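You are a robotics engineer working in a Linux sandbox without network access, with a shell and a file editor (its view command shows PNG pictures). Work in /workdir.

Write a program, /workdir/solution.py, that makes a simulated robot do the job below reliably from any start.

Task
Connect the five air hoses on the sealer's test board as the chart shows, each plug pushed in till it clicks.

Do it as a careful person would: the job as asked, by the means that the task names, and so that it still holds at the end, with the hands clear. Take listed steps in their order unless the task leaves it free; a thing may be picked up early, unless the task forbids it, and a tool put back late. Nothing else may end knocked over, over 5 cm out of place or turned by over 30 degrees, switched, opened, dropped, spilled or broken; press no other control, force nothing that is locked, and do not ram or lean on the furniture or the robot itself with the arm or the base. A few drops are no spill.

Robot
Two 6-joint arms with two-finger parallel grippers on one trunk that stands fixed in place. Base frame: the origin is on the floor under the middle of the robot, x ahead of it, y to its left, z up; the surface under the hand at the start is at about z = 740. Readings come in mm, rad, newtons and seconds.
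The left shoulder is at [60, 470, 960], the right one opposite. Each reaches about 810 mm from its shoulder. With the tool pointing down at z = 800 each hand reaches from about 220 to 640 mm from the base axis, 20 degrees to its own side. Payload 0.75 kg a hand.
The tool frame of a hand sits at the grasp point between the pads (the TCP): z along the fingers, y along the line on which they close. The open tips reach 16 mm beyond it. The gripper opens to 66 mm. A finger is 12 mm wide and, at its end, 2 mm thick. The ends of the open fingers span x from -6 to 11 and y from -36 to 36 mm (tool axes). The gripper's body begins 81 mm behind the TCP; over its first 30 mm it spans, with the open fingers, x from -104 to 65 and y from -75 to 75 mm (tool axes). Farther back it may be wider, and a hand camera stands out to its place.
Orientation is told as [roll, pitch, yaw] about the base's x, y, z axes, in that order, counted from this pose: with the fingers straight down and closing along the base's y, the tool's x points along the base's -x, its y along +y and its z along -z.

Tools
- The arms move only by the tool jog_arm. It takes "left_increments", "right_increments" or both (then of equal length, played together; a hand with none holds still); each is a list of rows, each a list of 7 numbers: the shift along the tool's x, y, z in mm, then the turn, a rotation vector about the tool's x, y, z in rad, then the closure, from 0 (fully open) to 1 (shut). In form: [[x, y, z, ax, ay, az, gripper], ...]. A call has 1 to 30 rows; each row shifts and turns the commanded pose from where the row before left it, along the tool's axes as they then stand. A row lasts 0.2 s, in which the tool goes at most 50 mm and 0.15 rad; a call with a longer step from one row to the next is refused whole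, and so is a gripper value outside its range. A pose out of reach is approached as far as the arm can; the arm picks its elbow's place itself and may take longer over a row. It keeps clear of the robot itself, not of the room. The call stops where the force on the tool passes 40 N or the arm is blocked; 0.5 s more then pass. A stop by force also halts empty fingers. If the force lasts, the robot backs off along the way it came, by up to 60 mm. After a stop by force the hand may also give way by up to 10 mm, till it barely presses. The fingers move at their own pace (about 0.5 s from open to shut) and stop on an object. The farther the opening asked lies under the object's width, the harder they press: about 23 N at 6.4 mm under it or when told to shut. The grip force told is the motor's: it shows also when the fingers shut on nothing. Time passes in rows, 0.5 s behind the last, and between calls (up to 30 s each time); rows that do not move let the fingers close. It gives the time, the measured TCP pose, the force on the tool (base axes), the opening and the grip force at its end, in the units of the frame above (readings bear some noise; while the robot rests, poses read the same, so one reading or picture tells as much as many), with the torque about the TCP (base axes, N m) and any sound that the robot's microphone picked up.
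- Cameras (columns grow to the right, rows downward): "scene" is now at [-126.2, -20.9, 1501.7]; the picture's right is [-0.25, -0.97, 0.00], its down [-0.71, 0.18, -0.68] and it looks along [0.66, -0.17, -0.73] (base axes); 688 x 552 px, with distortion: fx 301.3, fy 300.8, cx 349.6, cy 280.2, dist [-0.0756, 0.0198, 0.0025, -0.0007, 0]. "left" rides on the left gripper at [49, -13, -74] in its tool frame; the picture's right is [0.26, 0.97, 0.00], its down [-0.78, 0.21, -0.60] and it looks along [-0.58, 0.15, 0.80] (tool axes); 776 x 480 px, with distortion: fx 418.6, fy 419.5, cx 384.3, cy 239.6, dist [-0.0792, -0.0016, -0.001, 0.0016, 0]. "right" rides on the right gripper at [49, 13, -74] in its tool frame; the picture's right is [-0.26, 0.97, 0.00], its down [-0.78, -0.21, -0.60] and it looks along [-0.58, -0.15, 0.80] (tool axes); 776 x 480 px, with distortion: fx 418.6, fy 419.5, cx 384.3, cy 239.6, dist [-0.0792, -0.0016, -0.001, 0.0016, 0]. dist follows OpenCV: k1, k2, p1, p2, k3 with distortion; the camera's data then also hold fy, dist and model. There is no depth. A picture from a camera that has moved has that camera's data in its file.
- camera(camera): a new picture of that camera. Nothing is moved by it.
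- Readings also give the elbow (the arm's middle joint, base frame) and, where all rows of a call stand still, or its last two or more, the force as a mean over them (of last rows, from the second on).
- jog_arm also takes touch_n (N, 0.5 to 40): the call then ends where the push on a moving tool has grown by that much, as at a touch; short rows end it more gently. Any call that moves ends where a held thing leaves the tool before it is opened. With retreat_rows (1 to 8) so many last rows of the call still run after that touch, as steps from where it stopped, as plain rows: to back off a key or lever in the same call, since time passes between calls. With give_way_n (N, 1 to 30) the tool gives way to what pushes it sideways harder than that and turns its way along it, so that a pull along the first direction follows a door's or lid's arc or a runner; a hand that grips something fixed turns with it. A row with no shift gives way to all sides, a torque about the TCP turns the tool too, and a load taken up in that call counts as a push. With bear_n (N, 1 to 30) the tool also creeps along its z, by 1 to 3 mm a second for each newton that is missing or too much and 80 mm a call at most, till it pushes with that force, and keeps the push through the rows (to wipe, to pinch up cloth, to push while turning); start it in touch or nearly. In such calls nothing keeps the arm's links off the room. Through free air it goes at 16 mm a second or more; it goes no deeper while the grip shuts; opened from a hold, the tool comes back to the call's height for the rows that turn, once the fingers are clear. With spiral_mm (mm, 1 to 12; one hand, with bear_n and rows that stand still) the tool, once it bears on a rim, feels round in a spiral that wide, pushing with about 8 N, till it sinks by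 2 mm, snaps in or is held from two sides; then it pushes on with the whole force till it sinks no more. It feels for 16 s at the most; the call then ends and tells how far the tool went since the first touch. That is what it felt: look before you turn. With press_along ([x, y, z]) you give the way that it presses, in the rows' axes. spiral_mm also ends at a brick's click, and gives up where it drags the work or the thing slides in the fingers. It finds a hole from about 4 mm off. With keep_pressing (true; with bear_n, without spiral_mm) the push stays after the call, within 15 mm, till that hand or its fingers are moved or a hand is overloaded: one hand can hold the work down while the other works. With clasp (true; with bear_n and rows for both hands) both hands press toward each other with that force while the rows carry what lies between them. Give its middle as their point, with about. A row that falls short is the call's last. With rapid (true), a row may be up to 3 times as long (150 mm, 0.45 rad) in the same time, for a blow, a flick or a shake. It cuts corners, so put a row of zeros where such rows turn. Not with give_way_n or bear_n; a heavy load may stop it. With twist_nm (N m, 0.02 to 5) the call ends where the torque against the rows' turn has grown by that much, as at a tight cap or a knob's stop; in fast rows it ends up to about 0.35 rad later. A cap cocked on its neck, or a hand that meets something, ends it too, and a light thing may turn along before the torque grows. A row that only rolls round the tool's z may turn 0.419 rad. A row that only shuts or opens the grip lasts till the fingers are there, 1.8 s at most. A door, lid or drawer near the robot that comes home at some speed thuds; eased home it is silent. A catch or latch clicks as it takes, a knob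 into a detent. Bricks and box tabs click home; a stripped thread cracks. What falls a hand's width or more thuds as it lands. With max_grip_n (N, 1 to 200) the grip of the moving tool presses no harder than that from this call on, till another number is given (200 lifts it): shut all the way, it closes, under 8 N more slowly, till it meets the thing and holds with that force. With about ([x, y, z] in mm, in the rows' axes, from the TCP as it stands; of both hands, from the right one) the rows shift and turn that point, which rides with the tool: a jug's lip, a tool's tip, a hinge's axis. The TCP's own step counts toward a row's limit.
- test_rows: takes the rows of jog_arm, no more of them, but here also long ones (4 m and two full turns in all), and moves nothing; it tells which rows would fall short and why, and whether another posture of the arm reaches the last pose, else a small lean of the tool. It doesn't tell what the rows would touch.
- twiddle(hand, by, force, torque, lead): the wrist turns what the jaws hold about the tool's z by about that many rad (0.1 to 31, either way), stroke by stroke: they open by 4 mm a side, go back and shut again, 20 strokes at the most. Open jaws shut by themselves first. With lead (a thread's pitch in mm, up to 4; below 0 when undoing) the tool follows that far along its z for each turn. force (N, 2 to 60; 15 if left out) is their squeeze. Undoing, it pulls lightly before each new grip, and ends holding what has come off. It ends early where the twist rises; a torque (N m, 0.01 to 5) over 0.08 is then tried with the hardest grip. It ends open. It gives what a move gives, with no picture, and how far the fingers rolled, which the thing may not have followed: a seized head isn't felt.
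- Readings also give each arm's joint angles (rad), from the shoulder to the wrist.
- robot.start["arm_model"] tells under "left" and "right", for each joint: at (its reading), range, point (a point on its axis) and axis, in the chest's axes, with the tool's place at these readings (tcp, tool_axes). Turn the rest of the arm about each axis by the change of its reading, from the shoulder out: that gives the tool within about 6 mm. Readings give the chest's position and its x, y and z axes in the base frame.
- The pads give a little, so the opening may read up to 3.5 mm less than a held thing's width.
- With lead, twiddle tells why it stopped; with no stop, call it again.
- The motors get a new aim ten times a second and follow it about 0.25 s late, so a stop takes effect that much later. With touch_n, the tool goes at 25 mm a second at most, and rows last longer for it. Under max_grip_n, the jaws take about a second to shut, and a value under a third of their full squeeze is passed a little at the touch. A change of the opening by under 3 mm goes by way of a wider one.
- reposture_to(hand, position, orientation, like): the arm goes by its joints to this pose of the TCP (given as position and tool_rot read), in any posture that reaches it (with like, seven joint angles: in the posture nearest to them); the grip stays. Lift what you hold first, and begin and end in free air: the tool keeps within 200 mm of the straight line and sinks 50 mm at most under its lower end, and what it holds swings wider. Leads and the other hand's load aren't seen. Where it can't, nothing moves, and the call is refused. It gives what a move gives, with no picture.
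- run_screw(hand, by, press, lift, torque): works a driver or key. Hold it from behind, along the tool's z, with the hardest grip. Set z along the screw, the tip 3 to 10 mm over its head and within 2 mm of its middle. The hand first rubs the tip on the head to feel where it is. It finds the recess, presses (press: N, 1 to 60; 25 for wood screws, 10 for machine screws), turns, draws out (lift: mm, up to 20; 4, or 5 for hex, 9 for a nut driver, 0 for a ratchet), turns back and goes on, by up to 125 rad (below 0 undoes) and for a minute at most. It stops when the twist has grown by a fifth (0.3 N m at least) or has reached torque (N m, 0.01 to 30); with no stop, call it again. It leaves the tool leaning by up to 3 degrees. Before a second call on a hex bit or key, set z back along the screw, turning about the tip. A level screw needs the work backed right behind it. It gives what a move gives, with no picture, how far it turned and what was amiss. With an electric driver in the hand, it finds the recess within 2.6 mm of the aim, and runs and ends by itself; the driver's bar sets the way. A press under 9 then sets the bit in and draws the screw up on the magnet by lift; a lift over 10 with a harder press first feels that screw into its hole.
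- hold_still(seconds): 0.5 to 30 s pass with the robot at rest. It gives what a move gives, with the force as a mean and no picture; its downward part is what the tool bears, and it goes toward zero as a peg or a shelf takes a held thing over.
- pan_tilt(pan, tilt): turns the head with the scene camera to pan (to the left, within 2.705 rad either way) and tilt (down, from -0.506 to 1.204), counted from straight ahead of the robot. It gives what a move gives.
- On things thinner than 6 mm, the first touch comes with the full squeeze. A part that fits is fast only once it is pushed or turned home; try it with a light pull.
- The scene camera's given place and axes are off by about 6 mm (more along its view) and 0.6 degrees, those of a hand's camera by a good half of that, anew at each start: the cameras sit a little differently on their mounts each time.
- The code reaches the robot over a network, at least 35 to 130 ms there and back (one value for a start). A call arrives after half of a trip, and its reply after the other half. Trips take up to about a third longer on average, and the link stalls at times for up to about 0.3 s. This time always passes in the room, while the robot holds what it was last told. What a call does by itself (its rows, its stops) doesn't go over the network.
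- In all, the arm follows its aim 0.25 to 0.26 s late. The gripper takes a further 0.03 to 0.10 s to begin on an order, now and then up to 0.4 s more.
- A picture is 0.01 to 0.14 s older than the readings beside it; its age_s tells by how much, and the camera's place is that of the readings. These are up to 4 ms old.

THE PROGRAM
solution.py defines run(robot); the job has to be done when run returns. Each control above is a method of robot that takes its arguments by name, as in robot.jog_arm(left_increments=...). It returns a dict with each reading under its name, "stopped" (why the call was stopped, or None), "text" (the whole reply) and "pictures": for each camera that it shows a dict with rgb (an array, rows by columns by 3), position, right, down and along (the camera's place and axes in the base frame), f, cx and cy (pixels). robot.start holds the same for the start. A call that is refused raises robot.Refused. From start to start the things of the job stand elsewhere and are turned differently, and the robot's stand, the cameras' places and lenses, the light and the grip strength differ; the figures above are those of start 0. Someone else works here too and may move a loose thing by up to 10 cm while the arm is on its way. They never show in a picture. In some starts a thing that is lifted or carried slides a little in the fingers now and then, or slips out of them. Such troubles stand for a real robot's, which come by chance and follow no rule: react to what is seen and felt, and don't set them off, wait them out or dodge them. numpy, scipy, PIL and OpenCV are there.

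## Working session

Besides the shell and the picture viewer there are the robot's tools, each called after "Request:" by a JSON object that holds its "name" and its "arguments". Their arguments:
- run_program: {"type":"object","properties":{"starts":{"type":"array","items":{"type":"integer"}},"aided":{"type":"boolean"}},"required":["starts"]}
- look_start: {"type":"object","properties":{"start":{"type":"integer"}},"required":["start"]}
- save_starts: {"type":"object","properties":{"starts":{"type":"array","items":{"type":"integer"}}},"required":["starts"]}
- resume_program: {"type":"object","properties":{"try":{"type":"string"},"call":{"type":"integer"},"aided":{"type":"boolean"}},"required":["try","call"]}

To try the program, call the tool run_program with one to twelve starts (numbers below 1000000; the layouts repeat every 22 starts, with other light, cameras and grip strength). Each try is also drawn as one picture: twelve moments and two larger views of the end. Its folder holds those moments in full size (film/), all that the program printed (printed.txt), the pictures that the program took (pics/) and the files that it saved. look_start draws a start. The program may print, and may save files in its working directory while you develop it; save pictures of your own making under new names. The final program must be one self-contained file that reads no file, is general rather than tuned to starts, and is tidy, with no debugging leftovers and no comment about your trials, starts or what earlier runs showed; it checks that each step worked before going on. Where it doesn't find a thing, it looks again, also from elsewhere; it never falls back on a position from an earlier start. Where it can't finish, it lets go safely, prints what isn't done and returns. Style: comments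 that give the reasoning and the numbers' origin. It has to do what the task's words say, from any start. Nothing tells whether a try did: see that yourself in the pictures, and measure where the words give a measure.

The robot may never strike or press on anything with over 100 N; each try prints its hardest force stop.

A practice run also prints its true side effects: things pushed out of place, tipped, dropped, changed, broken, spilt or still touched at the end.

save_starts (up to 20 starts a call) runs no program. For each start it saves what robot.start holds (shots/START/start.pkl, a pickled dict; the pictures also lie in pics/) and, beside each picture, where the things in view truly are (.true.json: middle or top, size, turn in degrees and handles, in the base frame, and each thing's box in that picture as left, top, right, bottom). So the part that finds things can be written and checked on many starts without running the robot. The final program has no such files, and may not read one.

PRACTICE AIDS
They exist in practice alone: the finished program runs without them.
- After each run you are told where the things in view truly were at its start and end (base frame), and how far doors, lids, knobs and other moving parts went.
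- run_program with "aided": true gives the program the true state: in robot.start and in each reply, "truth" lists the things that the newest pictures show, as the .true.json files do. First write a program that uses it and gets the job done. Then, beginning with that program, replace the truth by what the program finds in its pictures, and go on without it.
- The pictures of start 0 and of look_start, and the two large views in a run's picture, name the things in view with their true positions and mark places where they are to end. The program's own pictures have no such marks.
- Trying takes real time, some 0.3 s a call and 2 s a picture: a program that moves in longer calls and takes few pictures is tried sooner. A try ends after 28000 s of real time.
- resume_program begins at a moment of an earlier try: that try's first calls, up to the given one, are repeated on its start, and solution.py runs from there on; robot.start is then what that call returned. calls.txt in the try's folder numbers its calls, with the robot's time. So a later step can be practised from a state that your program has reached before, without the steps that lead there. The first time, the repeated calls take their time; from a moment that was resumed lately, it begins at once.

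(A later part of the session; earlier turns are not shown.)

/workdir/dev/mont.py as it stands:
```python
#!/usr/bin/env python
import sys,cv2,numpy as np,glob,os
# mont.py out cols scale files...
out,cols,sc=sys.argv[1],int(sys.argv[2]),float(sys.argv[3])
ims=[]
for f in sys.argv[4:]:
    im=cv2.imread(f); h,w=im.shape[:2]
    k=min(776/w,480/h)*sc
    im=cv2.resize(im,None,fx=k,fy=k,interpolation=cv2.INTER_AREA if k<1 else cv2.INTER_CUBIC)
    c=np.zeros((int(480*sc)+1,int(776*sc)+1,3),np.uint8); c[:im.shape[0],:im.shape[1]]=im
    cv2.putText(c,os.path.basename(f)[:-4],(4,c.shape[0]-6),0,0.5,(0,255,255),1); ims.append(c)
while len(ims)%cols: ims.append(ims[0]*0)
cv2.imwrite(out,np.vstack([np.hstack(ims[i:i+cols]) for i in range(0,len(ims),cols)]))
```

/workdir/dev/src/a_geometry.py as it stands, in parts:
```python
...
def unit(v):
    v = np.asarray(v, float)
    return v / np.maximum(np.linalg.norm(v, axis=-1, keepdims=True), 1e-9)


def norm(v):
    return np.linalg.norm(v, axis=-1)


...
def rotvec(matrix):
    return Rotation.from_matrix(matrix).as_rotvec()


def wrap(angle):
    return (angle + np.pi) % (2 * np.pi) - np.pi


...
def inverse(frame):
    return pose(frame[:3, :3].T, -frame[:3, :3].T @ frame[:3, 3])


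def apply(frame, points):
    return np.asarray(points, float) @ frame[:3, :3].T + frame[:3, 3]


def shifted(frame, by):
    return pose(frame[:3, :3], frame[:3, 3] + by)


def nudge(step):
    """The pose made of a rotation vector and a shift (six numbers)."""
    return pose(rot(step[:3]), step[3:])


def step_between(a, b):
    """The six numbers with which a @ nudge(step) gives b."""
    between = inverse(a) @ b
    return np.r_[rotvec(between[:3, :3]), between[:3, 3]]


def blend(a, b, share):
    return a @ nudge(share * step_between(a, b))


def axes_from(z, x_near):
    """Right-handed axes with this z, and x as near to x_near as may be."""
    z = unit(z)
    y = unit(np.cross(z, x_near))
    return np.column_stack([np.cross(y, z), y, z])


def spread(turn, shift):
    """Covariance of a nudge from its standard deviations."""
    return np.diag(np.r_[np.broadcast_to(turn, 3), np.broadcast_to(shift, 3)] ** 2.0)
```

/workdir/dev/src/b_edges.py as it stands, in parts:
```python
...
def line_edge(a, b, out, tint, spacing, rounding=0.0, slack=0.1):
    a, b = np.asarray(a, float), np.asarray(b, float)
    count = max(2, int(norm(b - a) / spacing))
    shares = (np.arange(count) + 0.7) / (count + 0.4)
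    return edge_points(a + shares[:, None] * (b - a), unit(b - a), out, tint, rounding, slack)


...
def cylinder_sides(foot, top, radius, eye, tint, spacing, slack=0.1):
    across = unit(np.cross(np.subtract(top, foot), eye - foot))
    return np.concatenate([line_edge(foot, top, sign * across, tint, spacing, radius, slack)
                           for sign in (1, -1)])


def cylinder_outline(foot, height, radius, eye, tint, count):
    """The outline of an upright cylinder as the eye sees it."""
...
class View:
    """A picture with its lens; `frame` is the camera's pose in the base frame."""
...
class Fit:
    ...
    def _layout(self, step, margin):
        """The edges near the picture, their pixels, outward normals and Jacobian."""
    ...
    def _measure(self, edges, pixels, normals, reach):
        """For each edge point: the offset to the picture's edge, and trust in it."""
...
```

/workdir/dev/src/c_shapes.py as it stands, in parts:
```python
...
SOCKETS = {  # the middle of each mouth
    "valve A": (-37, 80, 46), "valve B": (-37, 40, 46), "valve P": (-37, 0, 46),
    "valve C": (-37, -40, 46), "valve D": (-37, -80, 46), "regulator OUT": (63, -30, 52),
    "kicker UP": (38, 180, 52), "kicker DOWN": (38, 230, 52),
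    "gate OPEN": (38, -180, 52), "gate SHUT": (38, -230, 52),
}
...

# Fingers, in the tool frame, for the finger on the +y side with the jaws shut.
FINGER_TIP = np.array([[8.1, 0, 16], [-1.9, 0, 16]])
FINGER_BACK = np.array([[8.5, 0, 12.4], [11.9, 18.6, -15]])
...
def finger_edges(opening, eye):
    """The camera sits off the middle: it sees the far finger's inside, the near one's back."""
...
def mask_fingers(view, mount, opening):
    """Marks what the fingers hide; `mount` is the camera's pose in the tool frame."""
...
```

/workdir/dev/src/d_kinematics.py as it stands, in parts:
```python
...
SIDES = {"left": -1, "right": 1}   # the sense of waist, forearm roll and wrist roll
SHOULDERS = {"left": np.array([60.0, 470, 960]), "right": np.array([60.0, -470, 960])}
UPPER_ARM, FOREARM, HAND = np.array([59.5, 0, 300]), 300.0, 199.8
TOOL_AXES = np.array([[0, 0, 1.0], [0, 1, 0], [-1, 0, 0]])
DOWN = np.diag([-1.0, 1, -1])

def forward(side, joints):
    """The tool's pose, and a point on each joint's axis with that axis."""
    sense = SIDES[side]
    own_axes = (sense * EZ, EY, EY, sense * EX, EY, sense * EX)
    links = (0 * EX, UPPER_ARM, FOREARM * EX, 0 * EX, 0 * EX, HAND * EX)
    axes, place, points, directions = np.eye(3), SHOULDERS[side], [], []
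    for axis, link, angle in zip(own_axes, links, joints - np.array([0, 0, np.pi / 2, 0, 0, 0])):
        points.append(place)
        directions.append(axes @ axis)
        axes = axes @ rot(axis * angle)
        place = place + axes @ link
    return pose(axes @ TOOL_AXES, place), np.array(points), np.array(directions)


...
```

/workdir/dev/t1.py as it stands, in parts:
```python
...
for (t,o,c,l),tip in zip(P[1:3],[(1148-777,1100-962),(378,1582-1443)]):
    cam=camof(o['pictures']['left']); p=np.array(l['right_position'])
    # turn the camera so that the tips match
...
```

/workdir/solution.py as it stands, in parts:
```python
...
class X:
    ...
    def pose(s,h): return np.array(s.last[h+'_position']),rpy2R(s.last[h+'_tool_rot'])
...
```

```bash
cd /workdir/dev; python - <<'EOF'
s=open('src/d_kinematics.py').read()
s=s[:s.index('def forward')].rstrip()+'''
# The joints' ranges, less 0.15 rad for their zero errors and for the lead over friction.
JOINT_LOW = np.array([-2.9, -1.65, 0.35, -2.9, -1.68, -2.9])
JOINT_HIGH = np.array([2.9, 1.1, 2.95, 2.9, 2.05, 2.9])


def about(axis, angle):
    c, s = np.cos(angle), np.sin(angle)
    return np.array((((1, 0, 0), (0, c, -s), (0, s, c)), ((c, 0, s), (0, 1, 0), (-s, 0, c)),
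                     ((c, -s, 0), (s, c, 0), (0, 0, 1)))[axis])


def chain(side, joints, stretch=(0, 0, 0)):
    """The tool's pose, and a point on each joint's axis with that axis."""
    sense, shoulder = SIDES[side], SHOULDERS[side]
    upper = about(2, sense * joints[0]) @ about(1, joints[1])
    fore = upper @ about(1, joints[2] - np.pi / 2)
    hand = fore @ about(0, sense * joints[3]) @ about(1, joints[4])
    elbow = shoulder + upper @ (UPPER_ARM + stretch[0] * EZ)
    wrist = elbow + fore[:, 0] * (FOREARM + stretch[1])
    tool = pose(hand @ about(0, sense * joints[5]) @ TOOL_AXES,
                wrist + hand[:, 0] * (HAND + stretch[2]))
    return (tool, np.array([shoulder, shoulder, elbow, wrist, wrist, wrist]),
            np.array([sense * EZ, upper[:, 1], upper[:, 1],
                      sense * fore[:, 0], hand[:, 1], sense * hand[:, 0]]))


def jacobian(side, joints, point):
    """Turn and shift (rows) of a point that rides on the tool, for each joint (columns)."""
    _, points, axes = chain(side, joints)
    return np.vstack([axes.T, np.cross(axes, point - points).T])


def joint_step(side, joints, now, goal):
    """The small joint change that takes a frame on the tool from `now` to `goal`."""
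    weight = np.array([100, 100, 100, 1, 1, 1])   # 0.01 rad counts as much as 1 mm
    rows = weight[:, None] * jacobian(side, joints, now[:3, 3])
    miss = weight * np.r_[rotvec(goal[:3, :3] @ now[:3, :3].T), goal[:3, 3] - now[:3, 3]]
    return np.linalg.solve(rows.T @ rows + 25 * np.eye(6), rows.T @ miss)


def postures(side, tool):
    """The elbow-up joint angles for a tool pose: wrist bent one way, and the other."""
    sense = SIDES[side]
    wrist = tool[:3, 3] - HAND * tool[:3, 2] - SHOULDERS[side]
    upper, kink = norm(UPPER_ARM), np.arctan2(UPPER_ARM[0], UPPER_ARM[2])
    cosine = (wrist @ wrist - upper ** 2 - FOREARM ** 2) / (2 * upper * FOREARM)
    if abs(cosine) >= 1:
        return []
    waist, bend = np.arctan2(wrist[1], wrist[0]), np.arccos(cosine)
    lean = (np.arctan2(norm(wrist[:2]), wrist[2])
            - np.arctan2(FOREARM * np.sin(bend), upper + FOREARM * cosine))
    rest = (about(2, waist) @ about(1, lean + bend - np.pi / 2)).T @ tool[:3, :3] @ TOOL_AXES.T
    pitch = np.arccos(np.clip(rest[0, 0], -1, 1))
    roll, spin = np.arctan2(rest[1, 0], -rest[2, 0]), np.arctan2(rest[0, 1], rest[0, 2])
    return [np.array([sense * waist, lean - kink, bend + kink, sense * wrap(roll + flip),
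                      -pitch if flip else pitch, sense * wrap(spin + flip)])
            for flip in (0, np.pi)]

'''
open('src/d_kinematics.py','w').write(s)
s=open('src/c_shapes.py').read()
s=s.replace('''
# Fingers, in the tool''','''

# Plug frame: origin in the sleeve's middle, z toward the steel stem's tip.
SLEEVE_RADIUS, SLEEVE_HALF = 7.0, 12.0
STEM_RADIUS, PLUG_TIP, PLUG_TAIL, HOSE_RADIUS = 2.9, 24.0, -22.0, 2.0
TINTS = {"black": DARKER, "blue": BLUER, "red": REDDER, "yellow": YELLOWER, "green": GREENER}


def plug_edges(colour, eye):
    tint = TINTS[colour]
    across = unit(np.cross(EZ, eye))
    steel = [cylinder_sides(12.5 * EZ, 21 * EZ, STEM_RADIUS, eye, ANY_CHANGE, 1.0),
             line_edge(PLUG_TIP * EZ - across, PLUG_TIP * EZ + across, EZ, ANY_CHANGE, 0.6, slack=0.4),
             cylinder_sides(-23 * EZ, -30 * EZ, HOSE_RADIUS, eye, tint, 1.2, slack=0.4)]
    steel += [line_edge(sign * 4.9 * across - 12.5 * EZ, sign * 3.5 * across + PLUG_TAIL * EZ,
                        sign * across, ANY_CHANGE, 1.2) for sign in (1, -1)]
    steel = np.concatenate(steel)
    # The sleeve hides what lies just beyond its far end.
    beyond = -np.sign(eye[2]) * steel["at"][:, 2] - SLEEVE_HALF
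    steel = steel[(beyond < 0) | (beyond > SLEEVE_RADIUS * (abs(eye[2]) + SLEEVE_HALF) / norm(eye[:2]))]
    return np.concatenate([
        cylinder_outline(-SLEEVE_HALF * EZ, 2 * SLEEVE_HALF, SLEEVE_RADIUS, eye, tint, 40), steel])


# Fingers, in the tool''')
open('src/c_shapes.py','w').write(s)
EOF
cat > src/e_arm.py <<'EOF'

# Friction lets each joint rest anywhere between these leads of its aim over its
# angle (rad): the first shows after a move in its minus sense, the second after plus.
FRICTION_LEADS = 1e-3 * np.array([[-3, -26, -11, -9, -9, -5], [4, 13, 9, 5, 11, 6]])
ROW_MM, ROW_RAD = 45.0, 0.14   # a little under jog_arm's limits
FULL_OPENING = 66.0

# Standard deviations of what calibration finds: joint zeros, the arm's stand
# (tilt, shift), three link lengths and the camera's mount (turn, shift).
CALIBRATION_SPREAD = np.r_[np.array([2, 1.5, 1.5, 4, 2.5, 2.5]) * DEG, [0.2 * DEG] * 2, 9, 9, 3,
                           [1.0] * 3, [0.4 * DEG] * 3, 3, 3, 5]


class Link:
    """The robot and its newest readings."""

    def __init__(self, robot):
        self.robot, self.readings = robot, robot.start

    def call(self, name, **arguments):
        self.readings = getattr(self.robot, name)(**arguments)
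        return self.readings

    def picture(self, camera):
        return View(self.robot.camera(camera=camera)["pictures"][camera])


class Arm:
    """One arm.  Joint angles are the motors'; poses are true ones, by the calibration."""

    def __init__(self, link, side):
        self.link, self.side = link, side
        self.errors = np.zeros(len(CALIBRATION_SPREAD))
        self.error_cov = np.diag(CALIBRATION_SPREAD ** 2)
        self.sightings = []
        self.leads = FRICTION_LEADS.copy()
        self.read()
        self.aim = self.told_tool
        self.aim_joints = self.joints
        self.jaws = self.opening
        self.told_mount = inverse(self.told_tool) @ link.picture(side).frame

    def read(self):
        readings = {key[len(self.side) + 1:]: value for key, value in self.link.readings.items()
                    if key.startswith(self.side + "_")}
        turn = Rotation.from_euler("xyz", readings["tool_rot"]).as_matrix()
        self.told_tool = pose(turn @ DOWN, readings["position"])
        self.opening = readings["gripper_width"]
        # The pose is read more finely than the joints are, so it corrects them.
        joints = np.delete(readings["joint angles"], 2)
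        self.joints = joints + joint_step(self.side, joints, chain(self.side, joints)[0],
                                          self.told_tool)

    # -- the calibrated model --

    def tool_at(self, joints, errors=None):
        errors = self.errors if errors is None else errors
        shoulder = SHOULDERS[self.side]
        tool = shifted(chain(self.side, joints + errors[:6], errors[11:14])[0], -shoulder)
        return pose(about(0, errors[6]) @ about(1, errors[7]), shoulder + errors[8:11]) @ tool

    def mount(self, errors=None):
        return self.told_mount @ nudge((self.errors if errors is None else errors)[14:])

    @property
    def tool(self):
        return self.tool_at(self.joints)

    def polish(self, joints, tool):
        for _ in range(4):
            joints = joints + joint_step(self.side, joints + self.errors[:6],
                                         self.tool_at(joints), tool)
        return joints

    def postures(self, tool):
        """Joint angles within range that give this pose to a few mm, the nearest first."""
        found = [joints - self.errors[:6]
                 for joints in postures(self.side, shifted(tool, -self.errors[8:11]))]
        found = [q for q in found if np.all((q > JOINT_LOW) & (q < JOINT_HIGH))]
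        return sorted(found, key=lambda q: norm(q - self.joints))

    def slopes(self, predict):
        """How the pose predict(errors) is nudged by each of the errors."""
        now = predict(self.errors)
        steps = 1e-3 * np.diag(CALIBRATION_SPREAD)
        return np.array([step_between(now, predict(self.errors + step))
                         for step in steps]).T / steps.diagonal()

    def learn(self, predict, seen, cov):
        """Adds the sighting that predict(errors) is the pose `seen`, and solves anew."""
        self.sightings.append((predict, seen, np.linalg.inv(cov)))
        for _ in range(3):
            normal = np.diag(CALIBRATION_SPREAD ** -2.0)
            pull = -normal @ self.errors
            for model, measured, weight in self.sightings:
                rows, miss = self.slopes(model), step_between(model(self.errors), measured)
                normal = normal + rows.T @ weight @ rows
                pull = pull + rows.T @ weight @ miss
            self.error_cov = np.linalg.inv(normal)
            self.errors = self.errors + self.error_cov @ pull

    def look(self):
        view = self.link.picture(self.side)
        view.frame = self.tool @ self.mount()
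        mask_fingers(view, self.mount(), self.opening)
        return view

    # -- moving --

    def send(self, aims, pace=1.0, pause=0):
        """Leads the aim through these joint angles; False if the robot stopped early."""
        rows = []
        for goal in aims:
            start = self.aim_joints
            whole = step_between(self.aim, chain(self.side, goal)[0])
            count = max(norm(whole[:3]) / ROW_RAD, norm(whole[3:]) / ROW_MM,
                        np.abs(goal - start).max() / 0.25, 0.01) / pace
            for share in np.linspace(0, 1, int(np.ceil(count)) + 1)[1:]:
                ahead = chain(self.side, start + share * (goal - start))[0]
                while True:
                    step = step_between(self.aim, ahead)
                    size = max(norm(step[:3]) / ROW_RAD, norm(step[3:]) / ROW_MM, 1e-6)
                    step /= np.ceil(size / 1.05)
                    self.aim = self.aim @ nudge(step)
                    rows.append([*step[3:], *step[:3]])
                    if size <= 1.05:
                        break
            self.aim_joints = goal
        closure = 1 - np.clip(self.jaws / FULL_OPENING, 0, 1)
        rows = [[float(v) for v in (*row, closure)] for row in rows + [[0] * 6] * pause]
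        for first in range(0, len(rows), 30):
            reply = self.link.call("jog_arm", **{self.side + "_increments": rows[first:first + 30]})
            self.read()
            if reply["stopped"]:
                self.aim, self.aim_joints = self.told_tool, self.joints
                return False
        return True

    def lead_for(self, change):
        """The lead over friction for joints that are to move by `change`."""
        low, high = self.leads
        return (low + high) / 2 + (high - low) / 2 * np.clip(change / 0.004, -1, 1)

    def follow(self, path, pace=1.0):
        """Moves through these joint angles, with the aim leading by what friction holds back."""
        before = [self.joints] + list(path[:-1])
        return self.send([q + self.lead_for(q - last) for q, last in zip(path, before)], pace)

    def set_jaws(self, opening):
        self.jaws = opening
        return self.send([], pause=1)

    def straight(self, tool, start=None):
        """Joint angles along the straight way to a pose."""
        joints = self.joints if start is None else start
        first = self.tool_at(joints)
        whole = step_between(first, tool)
        path = []
        for share in np.linspace(0, 1, 2 + int(max(norm(whole[3:]) / 30, norm(whole[:3]) / 0.1)))[1:]:
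            joints = self.polish(joints, blend(first, tool, share))
            path.append(joints)
        return path

    def settle(self, point, goal, within, tries=8):
        """Brings a point of the tool frame to a place, with the three big joints alone.

        The wrist's joints slip in jerks of a millimetre or more, so they stay stuck."""
        for _ in range(tries):
            place = apply(self.tool, point)
            LOG('   settle', place-goal, 1e3*(self.aim_joints-self.joints))
            if np.all(np.abs(goal - place) < within):
                return True
            rows = jacobian(self.side, self.joints + self.errors[:6], place)[3:, :3]
            change = np.linalg.solve(rows.T @ rows + 400 * np.eye(3), rows.T @ (goal - place))
            moving = np.flatnonzero(np.abs(change) * norm((rows.T / within)) > 0.4)
            sense = (change[moving] > 0).astype(int)
            aim = self.aim_joints.copy()
            aim[moving] = self.joints[moving] + change[moving] + self.leads[sense, moving]
            self.send([aim])
            seen = (self.aim_joints - self.joints)[moving]
            usual = FRICTION_LEADS[sense, moving]
            self.leads[sense, moving] = np.clip(seen, usual - 0.02, usual + 0.02)
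        return bool(np.all(np.abs(goal - apply(self.tool, point)) < within))

EOF
cat > devlog.py <<'EOF'
import pickle,time
np.set_printoptions(precision=1,suppress=True,linewidth=190)
def LOG(*a): print(*[round(float(x),2) if isinstance(x,(float,np.floating)) else x for x in a])
def draw(view,*fits):
    im=np.clip(view.rgb[...,::-1],0,255).astype(np.uint8).copy()
    for f in fits:
        if f is None: continue
        e,p,n,j,s=f._layout(f.step,0)
        if not len(e): continue
        off,tr,sh=f._measure(e,p,n,2)
        for q,o,t,v in zip(p,off,tr,sh):
            if v: cv2.circle(im,tuple(np.rint(q*8).astype(int)),6,(0,255,0) if t>0 and abs(o)<1 else (0,0,255),-1,cv2.LINE_AA,3)
    return im
_n=[0]
def SHOW(name,view,*fits):
    _n[0]+=1; cv2.imwrite('d%03d_%s.jpg'%(_n[0],name.replace(' ','_')),draw(view,*fits),[1,88]); return 'd%03d'%_n[0]
EOF
cat > exp3.py <<'EOF'
def facing(az,pitch): return about(2,az*DEG)@about(1,-pitch*DEG)@DOWN
def go(arm,T,pace=1):
    q=arm.polish(arm.postures(T)[0],T)
    ok=arm.follow([arm.joints+s*(q-arm.joints) for s in (.25,.5,.75,1)],pace)
    LOG('go',T[:3,3],'q',np.round(q*100),'err',arm.tool[:3,3]-T[:3,3],'dq',1e3*(arm.joints-q),arm.link.readings['stopped'])
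def see_board(arm,B):
    v=arm.look(); q=arm.joints
    pred=lambda e:arm.tool_at(q,e)@arm.mount(e)
    S=arm.slopes(pred); cov=S@arm.error_cov@S.T+spread(.3*DEG,1.5)
    f=Fit(v,board_edges,inverse(v.frame)@B,cov*1.5,np.eye(4)).run()
    LOG(SHOW('board',v,f),f.share,f.support,f.step[:3]/DEG,f.step[3:])
    if f.share>.3: arm.learn(pred,B@inverse(f.frame),f.cov*4+spread(.05*DEG,.3))
    return v
def run(robot):
    link=Link(robot); arm=Arm(link,'right'); L=Arm(link,'left'); B=pose(None,[535,-130,740])
    go(L,pose(facing(0,0),[330,400,1000]))
    views=[]
    for p,az,pi in [([420,-280,930],20,-10),([440,-250,880],70,10),([480,-190,900],-35,5),([430,-230,850],0,35),([450,-250,850],60,40),([440,-180,860],30,-15)]:
        go(arm,pose(facing(az,pi),p)); views.append(see_board(arm,B))
    v=views[0]; v.rgb=np.mean([w.rgb for w in views],0); v.open[:]=1
    f=Fit(v,lambda eye:finger_edges(66,eye),inverse(arm.mount()),spread(.3*DEG,3),np.eye(4)).run()
    LOG(SHOW('fingers',v,f),f.share,f.step[3:]); arm.learn(arm.mount,inverse(f.frame),f.cov*4+spread(.1*DEG,.4))
    LOG('errors',arm.errors/np.r_[[DEG]*8,[1]*6,[DEG]*3,1,1,1]); print(repr(list(map(float,arm.errors))),arm.told_mount.tolist())
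    TH=57*DEG; hold=pose(about(1,TH),[3,0,11])
    plug=pose(axes_from([0,1,0],-EZ*-1),[339,-232,747])
    def toolfor(plug,up): return shifted(pose(axes_from(plug[:3,2]*[1,1,0],EZ),[*plug[:2,3],747])@inverse(hold),up*EZ)
    arm.jaws=66
    go(arm,toolfor(plug,120))
    for up,jaws in ((60,66),(22,30)):
        arm.jaws=jaws; T=toolfor(plug,up); arm.follow(arm.straight(T)); v=arm.look()
        f=Fit(v,lambda e:plug_edges('green',e),inverse(v.frame)@plug,spread([.15,.03,.001],[1.5,6,6])).run()
        plug=v.frame@f.frame; LOG(SHOW('plug',v,f),f.share,plug[:3,3],plug[:3,2]*57.3)
    T=toolfor(plug,16); arm.follow(arm.straight(T)); arm.settle(hold[:3,3],apply(T,hold[:3,3]),np.array([1,1,2]))
    T=toolfor(plug,0); arm.follow(arm.straight(T),.3); arm.settle(hold[:3,3],apply(T,hold[:3,3]),np.array([1,1,.7]),5)
    SHOW('down',arm.look())
    arm.set_jaws(0); LOG(link.readings['text'].split('right_position')[1][:260],apply(arm.tool,hold[:3,3])); SHOW('shut',arm.look())
    def inhand(hold,s=1):
        v=arm.look(); f=Fit(v,lambda e:plug_edges('green',e),inverse(arm.mount())@hold,spread([.03,.12,.001],[2,.7,2.5])).run()
        hold=arm.mount()@f.frame; LOG(SHOW('held',v,f),f.share,'w',arm.opening,hold[:3,3],'theta',np.arctan2(hold[0,2],hold[2,2])/DEG,hold[1,2]/DEG,'tip',apply(hold,24*EZ),np.sqrt(f.cov.diagonal())*[57,57,57,1,1,1]); return hold
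    arm.follow(arm.straight(shifted(arm.tool,110*EZ)),.6); hold=inhand(hold)
    mouth=apply(B,SOCKETS['valve D'])
    def over(up): return pose(axes_from(-EZ,-about(2,45*DEG)[:,0]),mouth+(24+up)*EZ)@inverse(hold)
    go(arm,over(50),.6); hold=inhand(hold); link.picture('scene')
    arm.follow(arm.straight(over(8)),.5); hold=inhand(hold)
    tip=apply(hold,24*EZ)
    for k in range(4):
        arm.settle(tip,mouth+[[0,0,6],[3,0,6],[0,3,6],[0,0,3]][k],np.array([.4,.4,1.2])); LOG('--')
    hold=inhand(hold); tip=apply(hold,24*EZ)
    for k in range(14):
        T=shifted(arm.aim,-3*EZ); q=arm.aim_joints+joint_step('right',arm.aim_joints,arm.aim,T); arm.send([q])
        r=link.readings; LOG(k,apply(arm.tool,tip)-mouth,1e3*(arm.aim_joints-arm.joints),r['right_force'],arm.opening,r['stopped'],[l for l in r['text'].split('\n') if not l.startswith(('left','right','chest','head','time'))])
        if k%3==2: inhand(hold)
    print(list(r))
    arm.send([arm.joints+arm.lead_for(np.zeros(6))]); arm.set_jaws(30); SHOW('open',arm.look())
    arm.follow(arm.straight(arm.tool@pose(None,[0,0,-60]))); SHOW('back',arm.look()); link.picture('scene')
EOF
cat src/*.py devlog.py exp3.py > ../solution.py
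```

```text
(no output)
```

Request:
{"name": "run_program", "arguments": {"starts": [0]}}

```text
start 0: the program ran to its end; ended at 81 s after 88 calls; force stops 0; side effects: none; picture: runs/006_start0/film.png
truly, at the start (base frame, mm): black air hose middle [381.0, -165.0, 744.0]; black hose plug middle [376.0, -17.0, 747.0], turned 117.0 degrees; black hose plug middle [386.0, -313.0, 747.0], turned 102.0 degrees; blue air hose middle [338.0, 79.0, 743.0]; blue hose plug middle [357.0, 256.0, 747.0], turned 94.0 degrees; blue hose plug middle [319.0, -98.0, 747.0], turned 117.0 degrees; red air hose middle [295.0, -382.0, 743.0]; red hose plug middle [283.0, -204.0, 747.0], turned 112.0 degrees; red hose plug middle [307.0, -560.0, 747.0], turned 114.0 degrees; yellow air hose middle [288.0, 145.0, 743.0]; yellow hose plug middle [316.0, 321.0, 747.0], turned 105.0 degrees; yellow hose plug middle [260.0, -31.0, 747.0], turned 92.0 degrees; green air hose middle [354.0, -409.0, 743.0]; green hose plug middle [339.0, -232.0, 747.0], turned 109.0 degrees; green hose plug middle [368.0, -587.0, 747.0], turned 112.0 degrees; air line chart middle [760.0, -200.0, 873.0], turned -91.0 degrees
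truly, at the end (base frame, mm): black air hose middle [381.0, -165.0, 744.0]; black hose plug middle [376.0, -17.0, 747.0], turned 117.0 degrees; black hose plug middle [386.0, -313.0, 747.0], turned 102.0 degrees; blue air hose middle [338.0, 79.0, 743.0]; blue hose plug middle [357.0, 256.0, 747.0], turned 94.0 degrees; blue hose plug middle [319.0, -98.0, 747.0], turned 117.0 degrees; red air hose middle [295.0, -382.0, 743.0]; red hose plug middle [283.0, -204.0, 747.0], turned 112.0 degrees; red hose plug middle [307.0, -560.0, 747.0], turned 114.0 degrees; yellow air hose middle [288.0, 145.0, 743.0]; yellow hose plug middle [316.0, 321.0, 747.0], turned 105.0 degrees; yellow hose plug middle [260.0, -31.0, 747.0], turned 92.0 degrees; green air hose middle [499.0, -326.0, 807.0]; green hose plug middle [495.0, -210.0, 798.0], turned 38.0 degrees; green hose plug middle [420.0, -456.0, 749.0], turned 138.0 degrees; air line chart middle [760.0, -200.0, 873.0], turned -91.0 degrees
0.8 -27.2   5.5   0.8  -4.1   2.2]
--
   settle [-0.8  3.3  2.9] [ -4.7 -26.3   4.7   3.5  -4.7  -0. ]
   settle [ 0.1 -1.  -2.5] [-2.1  6.8  3.6 -5.3  3.6  3.9]
   settle [-1.2 -1.4 -2.5] [  2.1 -30.1   2.1  -2.6   7.    2.9]
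   settle [-0.4 -1.3 -0.2] [  4.8 -28.   -8.4   5.9   3.6  -4.6]
   settle [0.2 0.4 0.6] [ 1.2  8.7 -9.3 -8.3  0.5  4.8]
--
d015 0.57 w 12.9 [ 3.6 -0.   9.6] theta 55.32 0.04 tip [23.3 -0.  23.3] [0.3 1.5 0.1 0.4 0.1 0.1]
0 [1.1 0.  1.8] [ 1.2 12.2 -7.4 -4.6 -6.6  2.2] [-3.6, -1.9, 3.1] 12.9 None []
1 [1.6 0.5 0.7] [-0.6 16.4 -7.4 -9.6 -9.6  5.7] [-2.2, -0.8, 2.8] 12.9 None []
2 [ 1.2  1.  -2.3] [ -2.4  16.4  -8.2 -13.5  -9.3   8.4] [-5.7, -4.1, 6.3] 12.9 None []
d016 0.56 w 12.9 [3.7 0.  9.5] theta 55.19 0.13 tip [23.4  0.1 23.2] [0.3 1.5 0.1 0.4 0.1 0.1]
3 [ 1.2  1.1 -3.6] [ -2.3  20.9  -9.8 -12.2  -9.7   6.5] [-7.3, -4.4, 8.4] 12.9 None []
4 [ 1.6  1.2 -5.8] [ -3.1  22.5 -10.  -16.7 -10.7   9.8] [-7.2, -6.4, 8.3] 12.9 None []
5 [ 1.9  1.8 -6.6] [ -3.2  26.9 -11.2 -17.   -8.4   8.2] [-9.4, -5.5, 10.3] 12.9 None []
d017 0.54 w 12.9 [ 3.6 -0.1  9.6] theta 57.52 -0.02 tip [23.8 -0.1 22.4] [0.3 1.5 0.1 0.4 0.1 0.1]
6 [ 3.1  2.6 -7.1] [ -2.2  29.8 -10.  -14.1  -4.6   5. ] [-9.7, -5.1, 13.3] 12.9 None []
7 [ 4.3  3.9 -7.8] [-1.5 31.7 -6.9 -6.9 -1.1  0.4] [-9.8, -6.5, 14.3] 12.9 None []
8 [ 5.3  5.  -8.6] [-0.5 34.1 -4.   1.5  0.4 -7.3] [-13.0, -6.8, 16.6] 12.9 None []
d018 0.41 w 12.9 [ 2.7 -0.2  9.6] theta 63.62 0.34 tip [24.2 -0.  20.3] [0.4 2.  0.1 0.5 0.1 0.1]
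9 [ 5.8  5.5 -9.3] [-1.  38.9 -4.6  0.7  0.4 -9.4] [-12.5, -8.5, 17.2] 12.9 None []
10 [  6.5   5.8 -10. ] [ -0.3  43.1  -5.4   1.4   2.5 -10.2] [-11.5, -7.1, 18.0] 12.9 None []
11 [  7.9   6.9 -12.8] [-1.2 40.2  0.2  1.4  1.7 -8.5] [-10.5, -5.8, 18.4] 12.9 None []
d019 0.39 w 12.9 [-0.3 -1.5  6.2] theta 66.81 0.2 tip [21.8 -1.4 15.7] [0.3 1.8 0.1 0.6 0.1 0.1]
12 [  8.3   7.3 -14.2] [-1.8 42.2 -2.6 -6.5  8.5 -0.1] [-7.1, -5.0, 18.6] 12.9 None []
13 [  8.2   8.2 -19.9] [-2.8 34.2  1.7 -4.7  9.5 -2.8] [-2.6, -1.0, 13.9] 10.6 None ['heard: snap']
['stopped', 'text', 'time_s', 'left_position', 'left_tool_rot', 'left_force', 'left_moment', 'left_gripper_width', 'left_finger_force', 'left_joint angles', 'left_elbow', 'right_position', 'right_tool_rot', 'right_force', 'right_moment', 'right_gripper_width', 'right_finger_force', 'right_joint angles', 'right_elbow', "right joints allow a turn about the tool's z of", 'chest position', 'chest axes', 'head pan, tilt', 'heard', 'pictures']
```

```bash
cd /workdir/runs/006_start0; head -82 printed.txt | cut -c1-170 | grep -v '^right_[tmje]'; /workdir/dev/mont.py /workdir/tmp/a.png 3 0.75 d010* d011* d014* d015* d017* d019* d020* d021* $(ls pics/*scene.png | tail -1)
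```

```text
go [ 330.  400. 1000.] q [ 25. -24. 203.  -0. 135.  25.] err [-2.9  1.5  2.4] dq [-13.7 -23.7  14.3  15.7  -7.7 -15.3] None
go [ 420. -280.  930.] q [ 47.  34. 155.   2. 142.  12.] err [-2.  -1.1  1.1] dq [-1.5 -5.   4.6  2.8  5.6  0.1] None
d001 0.73 295.23 [3.4 1.7 4.3] [ -3.    4.4 -13.6]
go [ 440. -250.  880.] q [ 44.  31. 175.  23.  98. -83.] err [-0.5  0.9 -0.4] dq [ 2.6  2.3 -2.7 -1.   3.8  7.9] None
d002 0.67 600.27 [-0.1 -0.2 -0. ] [-1.7 -3.5 -3.4]
go [ 480. -190.  900.] q [ 58.  56. 128.  -0. 130. 125.] err [ 0.  -1.2  0.7] dq [ 1.5  2.  -5.4 -8.9 10.7  1.7] None
d003 0.68 309.0 [0.1 0.1 0.2] [-0.8 -1.3 -2.1]
go [ 430. -230.  850.] q [ 71.  28. 209. -90.  52. 157.] err [1.1 1.7 0.2] dq [ 3.4  4.6 -6.5 -6.   4.4  8.6] None
d004 0.65 278.13 [ 0.5  0.5 -0.1] [-0.  -0.5 -3.6]
go [ 450. -250.  850.] q [  29.   30.  212. -183.  -45.  135.] err [-0.2  1.1  1.4] dq [ 3.2 -3.6 -0.5 -4.7  1.   7.6] None
d005 0.55 418.17 [-0.1 -0.1 -0.2] [-2.1  0.1 -0.1]
go [ 440. -180.  860.] q [ 61.  72. 115.  11. 155.  11.] err [-1.6  0.6  1.2] dq [ 3.7 -2.9  1.5 -1.6  4.2 -0.1] None
d006 0.77 347.73 [ 0.2 -0.  -0.1] [ 0.5  0.5 -0.5]
d007 0.62 [ 0.4  0.4 -0.7]
errors [ 1.5  0.1  0.1 -4.4 -1.6 -0.3 -0.2 -0.2 -1.1  2.9 -0.7 -0.1 -0.4  0.1 -0.2 -0.   0.  -0.7 -2.8  9.9]
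[0.02567773745740205, 0.0019375671973019624, 0.0016436121972594631, -0.07649667728647028, -0.027317598117396348, -0.005505577575196165, -0.003846932349669668, -0.00361229
go [ 339.  -240.5  874.6] q [ 37.  10. 224.  92.  77. 135.] err [0.9 0.1 2.4] dq [ 1.  -7.7 -0.1 -3.4 -3.2  8.3] None
d008 0.61 [ 342.4 -233.4  745.2] [-4.4 57.1  0.8]
d009 0.6 [ 342.5 -233.3  745.1] [-4.8 57.1  1.4]
   settle [1.7 2.5 0.5] [ -7.9  12.3   3.  -13.1  -1.2   6.4]
   settle [-0.4  0.6  0.3] [ -7.7 -24.4  13.3   6.4  -0.8 -14. ]
   settle [ 3.6 -0.6  1.7] [ -4.9  18.4 -10.4  -2.   -1.8   3. ]
   settle [ 0.3 -0.2 -0.1] [ 4.4 13.3 11.4 -9.3  0.4  4.4]
: [350.8, -243.1, 761.4]
right_force: [1.3, -1.6, 9.4]
right_gripper_width: 12.9
right_finger_force: 23.4
d012 0.6 w 12.9 [ 3.5 -0.1 10.3] theta 57.13 0.87 tip [23.6  0.2 23.4] [0.3 1.5 0.1 0.4 0.1 0.1]
go [ 493.  -214.6  868.5] q [ 38.  37. 213. -71. -42.  52.] err [1.  2.1 0.2] dq [  1.9   2.9 -10.1 -22.1   5.9  10.5] None
d013 0.59 w 12.5 [ 3.3 -0.1 10.2] theta 55.76 0.41 tip [23.1  0.  23.7] [0.3 1.6 0.1 0.5 0.1 0.1]
d014 0.59 w 12.5 [ 3.6 -0.   9.7] theta 55.77 0.52 tip [23.4  0.2 23.2] [0.3 1.5 0.1 0.4 0.1 0.1]
   settle [1.1 0.5 2.5] [-2.8 10.  -5.7 -1.9 -5.4  3.2]
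   settle [-1.7 -0.5 -1.7] [-1.1 11.5  8.2  6.3 -2.4 -6.6]
   settle [ 2.8 -2.5  1.6] [ -1.  -22.7  -9.2   4.5  -1.8  -3.8]
   settle [-0.6 -1.9  0.3] [ 8.4 15.5  4.8 14.8 -4.2 -8.9]
   settle [1.4 1.4 1.8] [  7.3  16.3  -3.8  16.9  -5.8 -20. ]
   settle [ 1.9 -0.1  1.1] [ -0.2  15.7   8.8  15.6  -7.2 -14.5]
   settle [-0.2  1.7  0. ] [ 2.3 14.9  9.3  3.3 -6.9 -9.2]
   settle [-1.5 -0.1 -0.7] [  0.1 -22.    7.5  14.7  -8.3 -15.9]
--
   settle [-2.9 -0.3  0.4] [  1.5 -22.   -4.   18.   -6.9 -16.3]
   settle [-0.1 -0.3 -1.2] [-0.1 13.4 -6.4  0.6 -4.3 -2.9]
   settle [ 0.1  0.  -1.3] [  4.3 -26.   10.7  11.3  -3.5 -13.5]
   settle [-0.3  0.5 -0.5] [  3.6 -27.2  12.   14.9  -4.7 -18.8]
   settle [-2. -0. -1.] [ -2.4 -26.4   5.7   7.6  -2.6  -9.5]
   settle [ 1.2  0.1 -0. ] [-3.4 11.4 -3.8 -3.1 -3.5 -4. ]
   settle [-1.7  2.4 -1.2] [ -2.9 -28.8   4.3 -13.1  -2.3   6.7]
   settle [-1.7  2.9  1.7] [ -9.9 -23.9   3.7  -9.   -5.    2.8]
--
   settle [ 3.7 -5.1 -0.5] [-3.9 10.7 -3.1  2.7 -5.6 -2.9]
   settle [ 1.1  0.  -0.4] [ -3.8 -27.    5.7  -9.6  -4.6   4.4]
   settle [1.  0.4 1.2] [ -3.4 -25.9   8.2  -7.3  -5.    2. ]
   settle [-0.8 -1.  -0.3] [-2.1 12.3  4.7 -5.3 -4.8  3.2]
   settle [-0.8 -0.5 -0.3] [-3.  13.8 -5.  -1.9 -7.  -0.8]
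   settle [-0.4 -0.6 -0.5] [-3.3 14.5 -6.8 -4.3 -9.  -0.2]
   settle [ 0.4 -0.4 -0.7] [ -2.3  11.5  -7.1 -11.8  -5.7   5.8]
   settle [-0.5  0.2 -0.6] [ -0.8 -27.2   5.5   0.8  -4.1   2.2]
--
   settle [-0.8  3.3  2.9] [ -4.7 -26.3   4.7   3.5  -4.7  -0. ]
   settle [ 0.1 -1.  -2.5] [-2.1  6.8  3.6 -5.3  3.6  3.9]
   settle [-1.2 -1.4 -2.5] [  2.1 -30.1   2.1  -2.6   7.    2.9]
   settle [-0.4 -1.3 -0.2] [  4.8 -28.   -8.4   5.9   3.6  -4.6]
   settle [0.2 0.4 0.6] [ 1.2  8.7 -9.3 -8.3  0.5  4.8]
--
d015 0.57 w 12.9 [ 3.6 -0.   9.6] theta 55.32 0.04 tip [23.3 -0.  23.3] [0.3 1.5 0.1 0.4 0.1 0.1]
0 [1.1 0.  1.8] [ 1.2 12.2 -7.4 -4.6 -6.6  2.2] [-3.6, -1.9, 3.1] 12.9 None []
1 [1.6 0.5 0.7] [-0.6 16.4 -7.4 -9.6 -9.6  5.7] [-2.2, -0.8, 2.8] 12.9 None []
2 [ 1.2  1.  -2.3] [ -2.4  16.4  -8.2 -13.5  -9.3   8.4] [-5.7, -4.1, 6.3] 12.9 None []
d016 0.56 w 12.9 [3.7 0.  9.5] theta 55.19 0.13 tip [23.4  0.1 23.2] [0.3 1.5 0.1 0.4 0.1 0.1]
3 [ 1.2  1.1 -3.6] [ -2.3  20.9  -9.8 -12.2  -9.7   6.5] [-7.3, -4.4, 8.4] 12.9 None []
4 [ 1.6  1.2 -5.8] [ -3.1  22.5 -10.  -16.7 -10.7   9.8] [-7.2, -6.4, 8.3] 12.9 None []
5 [ 1.9  1.8 -6.6] [ -3.2  26.9 -11.2 -17.   -8.4   8.2] [-9.4, -5.5, 10.3] 12.9 None []
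d017 0.54 w 12.9 [ 3.6 -0.1  9.6] theta 57.52 -0.02 tip [23.8 -0.1 22.4] [0.3 1.5 0.1 0.4 0.1 0.1]
6 [ 3.1  2.6 -7.1] [ -2.2  29.8 -10.  -14.1  -4.6   5. ] [-9.7, -5.1, 13.3] 12.9 None []
7 [ 4.3  3.9 -7.8] [-1.5 31.7 -6.9 -6.9 -1.1  0.4] [-9.8, -6.5, 14.3] 12.9 None []
8 [ 5.3  5.  -8.6] [-0.5 34.1 -4.   1.5  0.4 -7.3] [-13.0, -6.8, 16.6] 12.9 None []
d018 0.41 w 12.9 [ 2.7 -0.2  9.6] theta 63.62 0.34 tip [24.2 -0.  20.3] [0.4 2.  0.1 0.5 0.1 0.1]
9 [ 5.8  5.5 -9.3] [-1.  38.9 -4.6  0.7  0.4 -9.4] [-12.5, -8.5, 17.2] 12.9 None []
```

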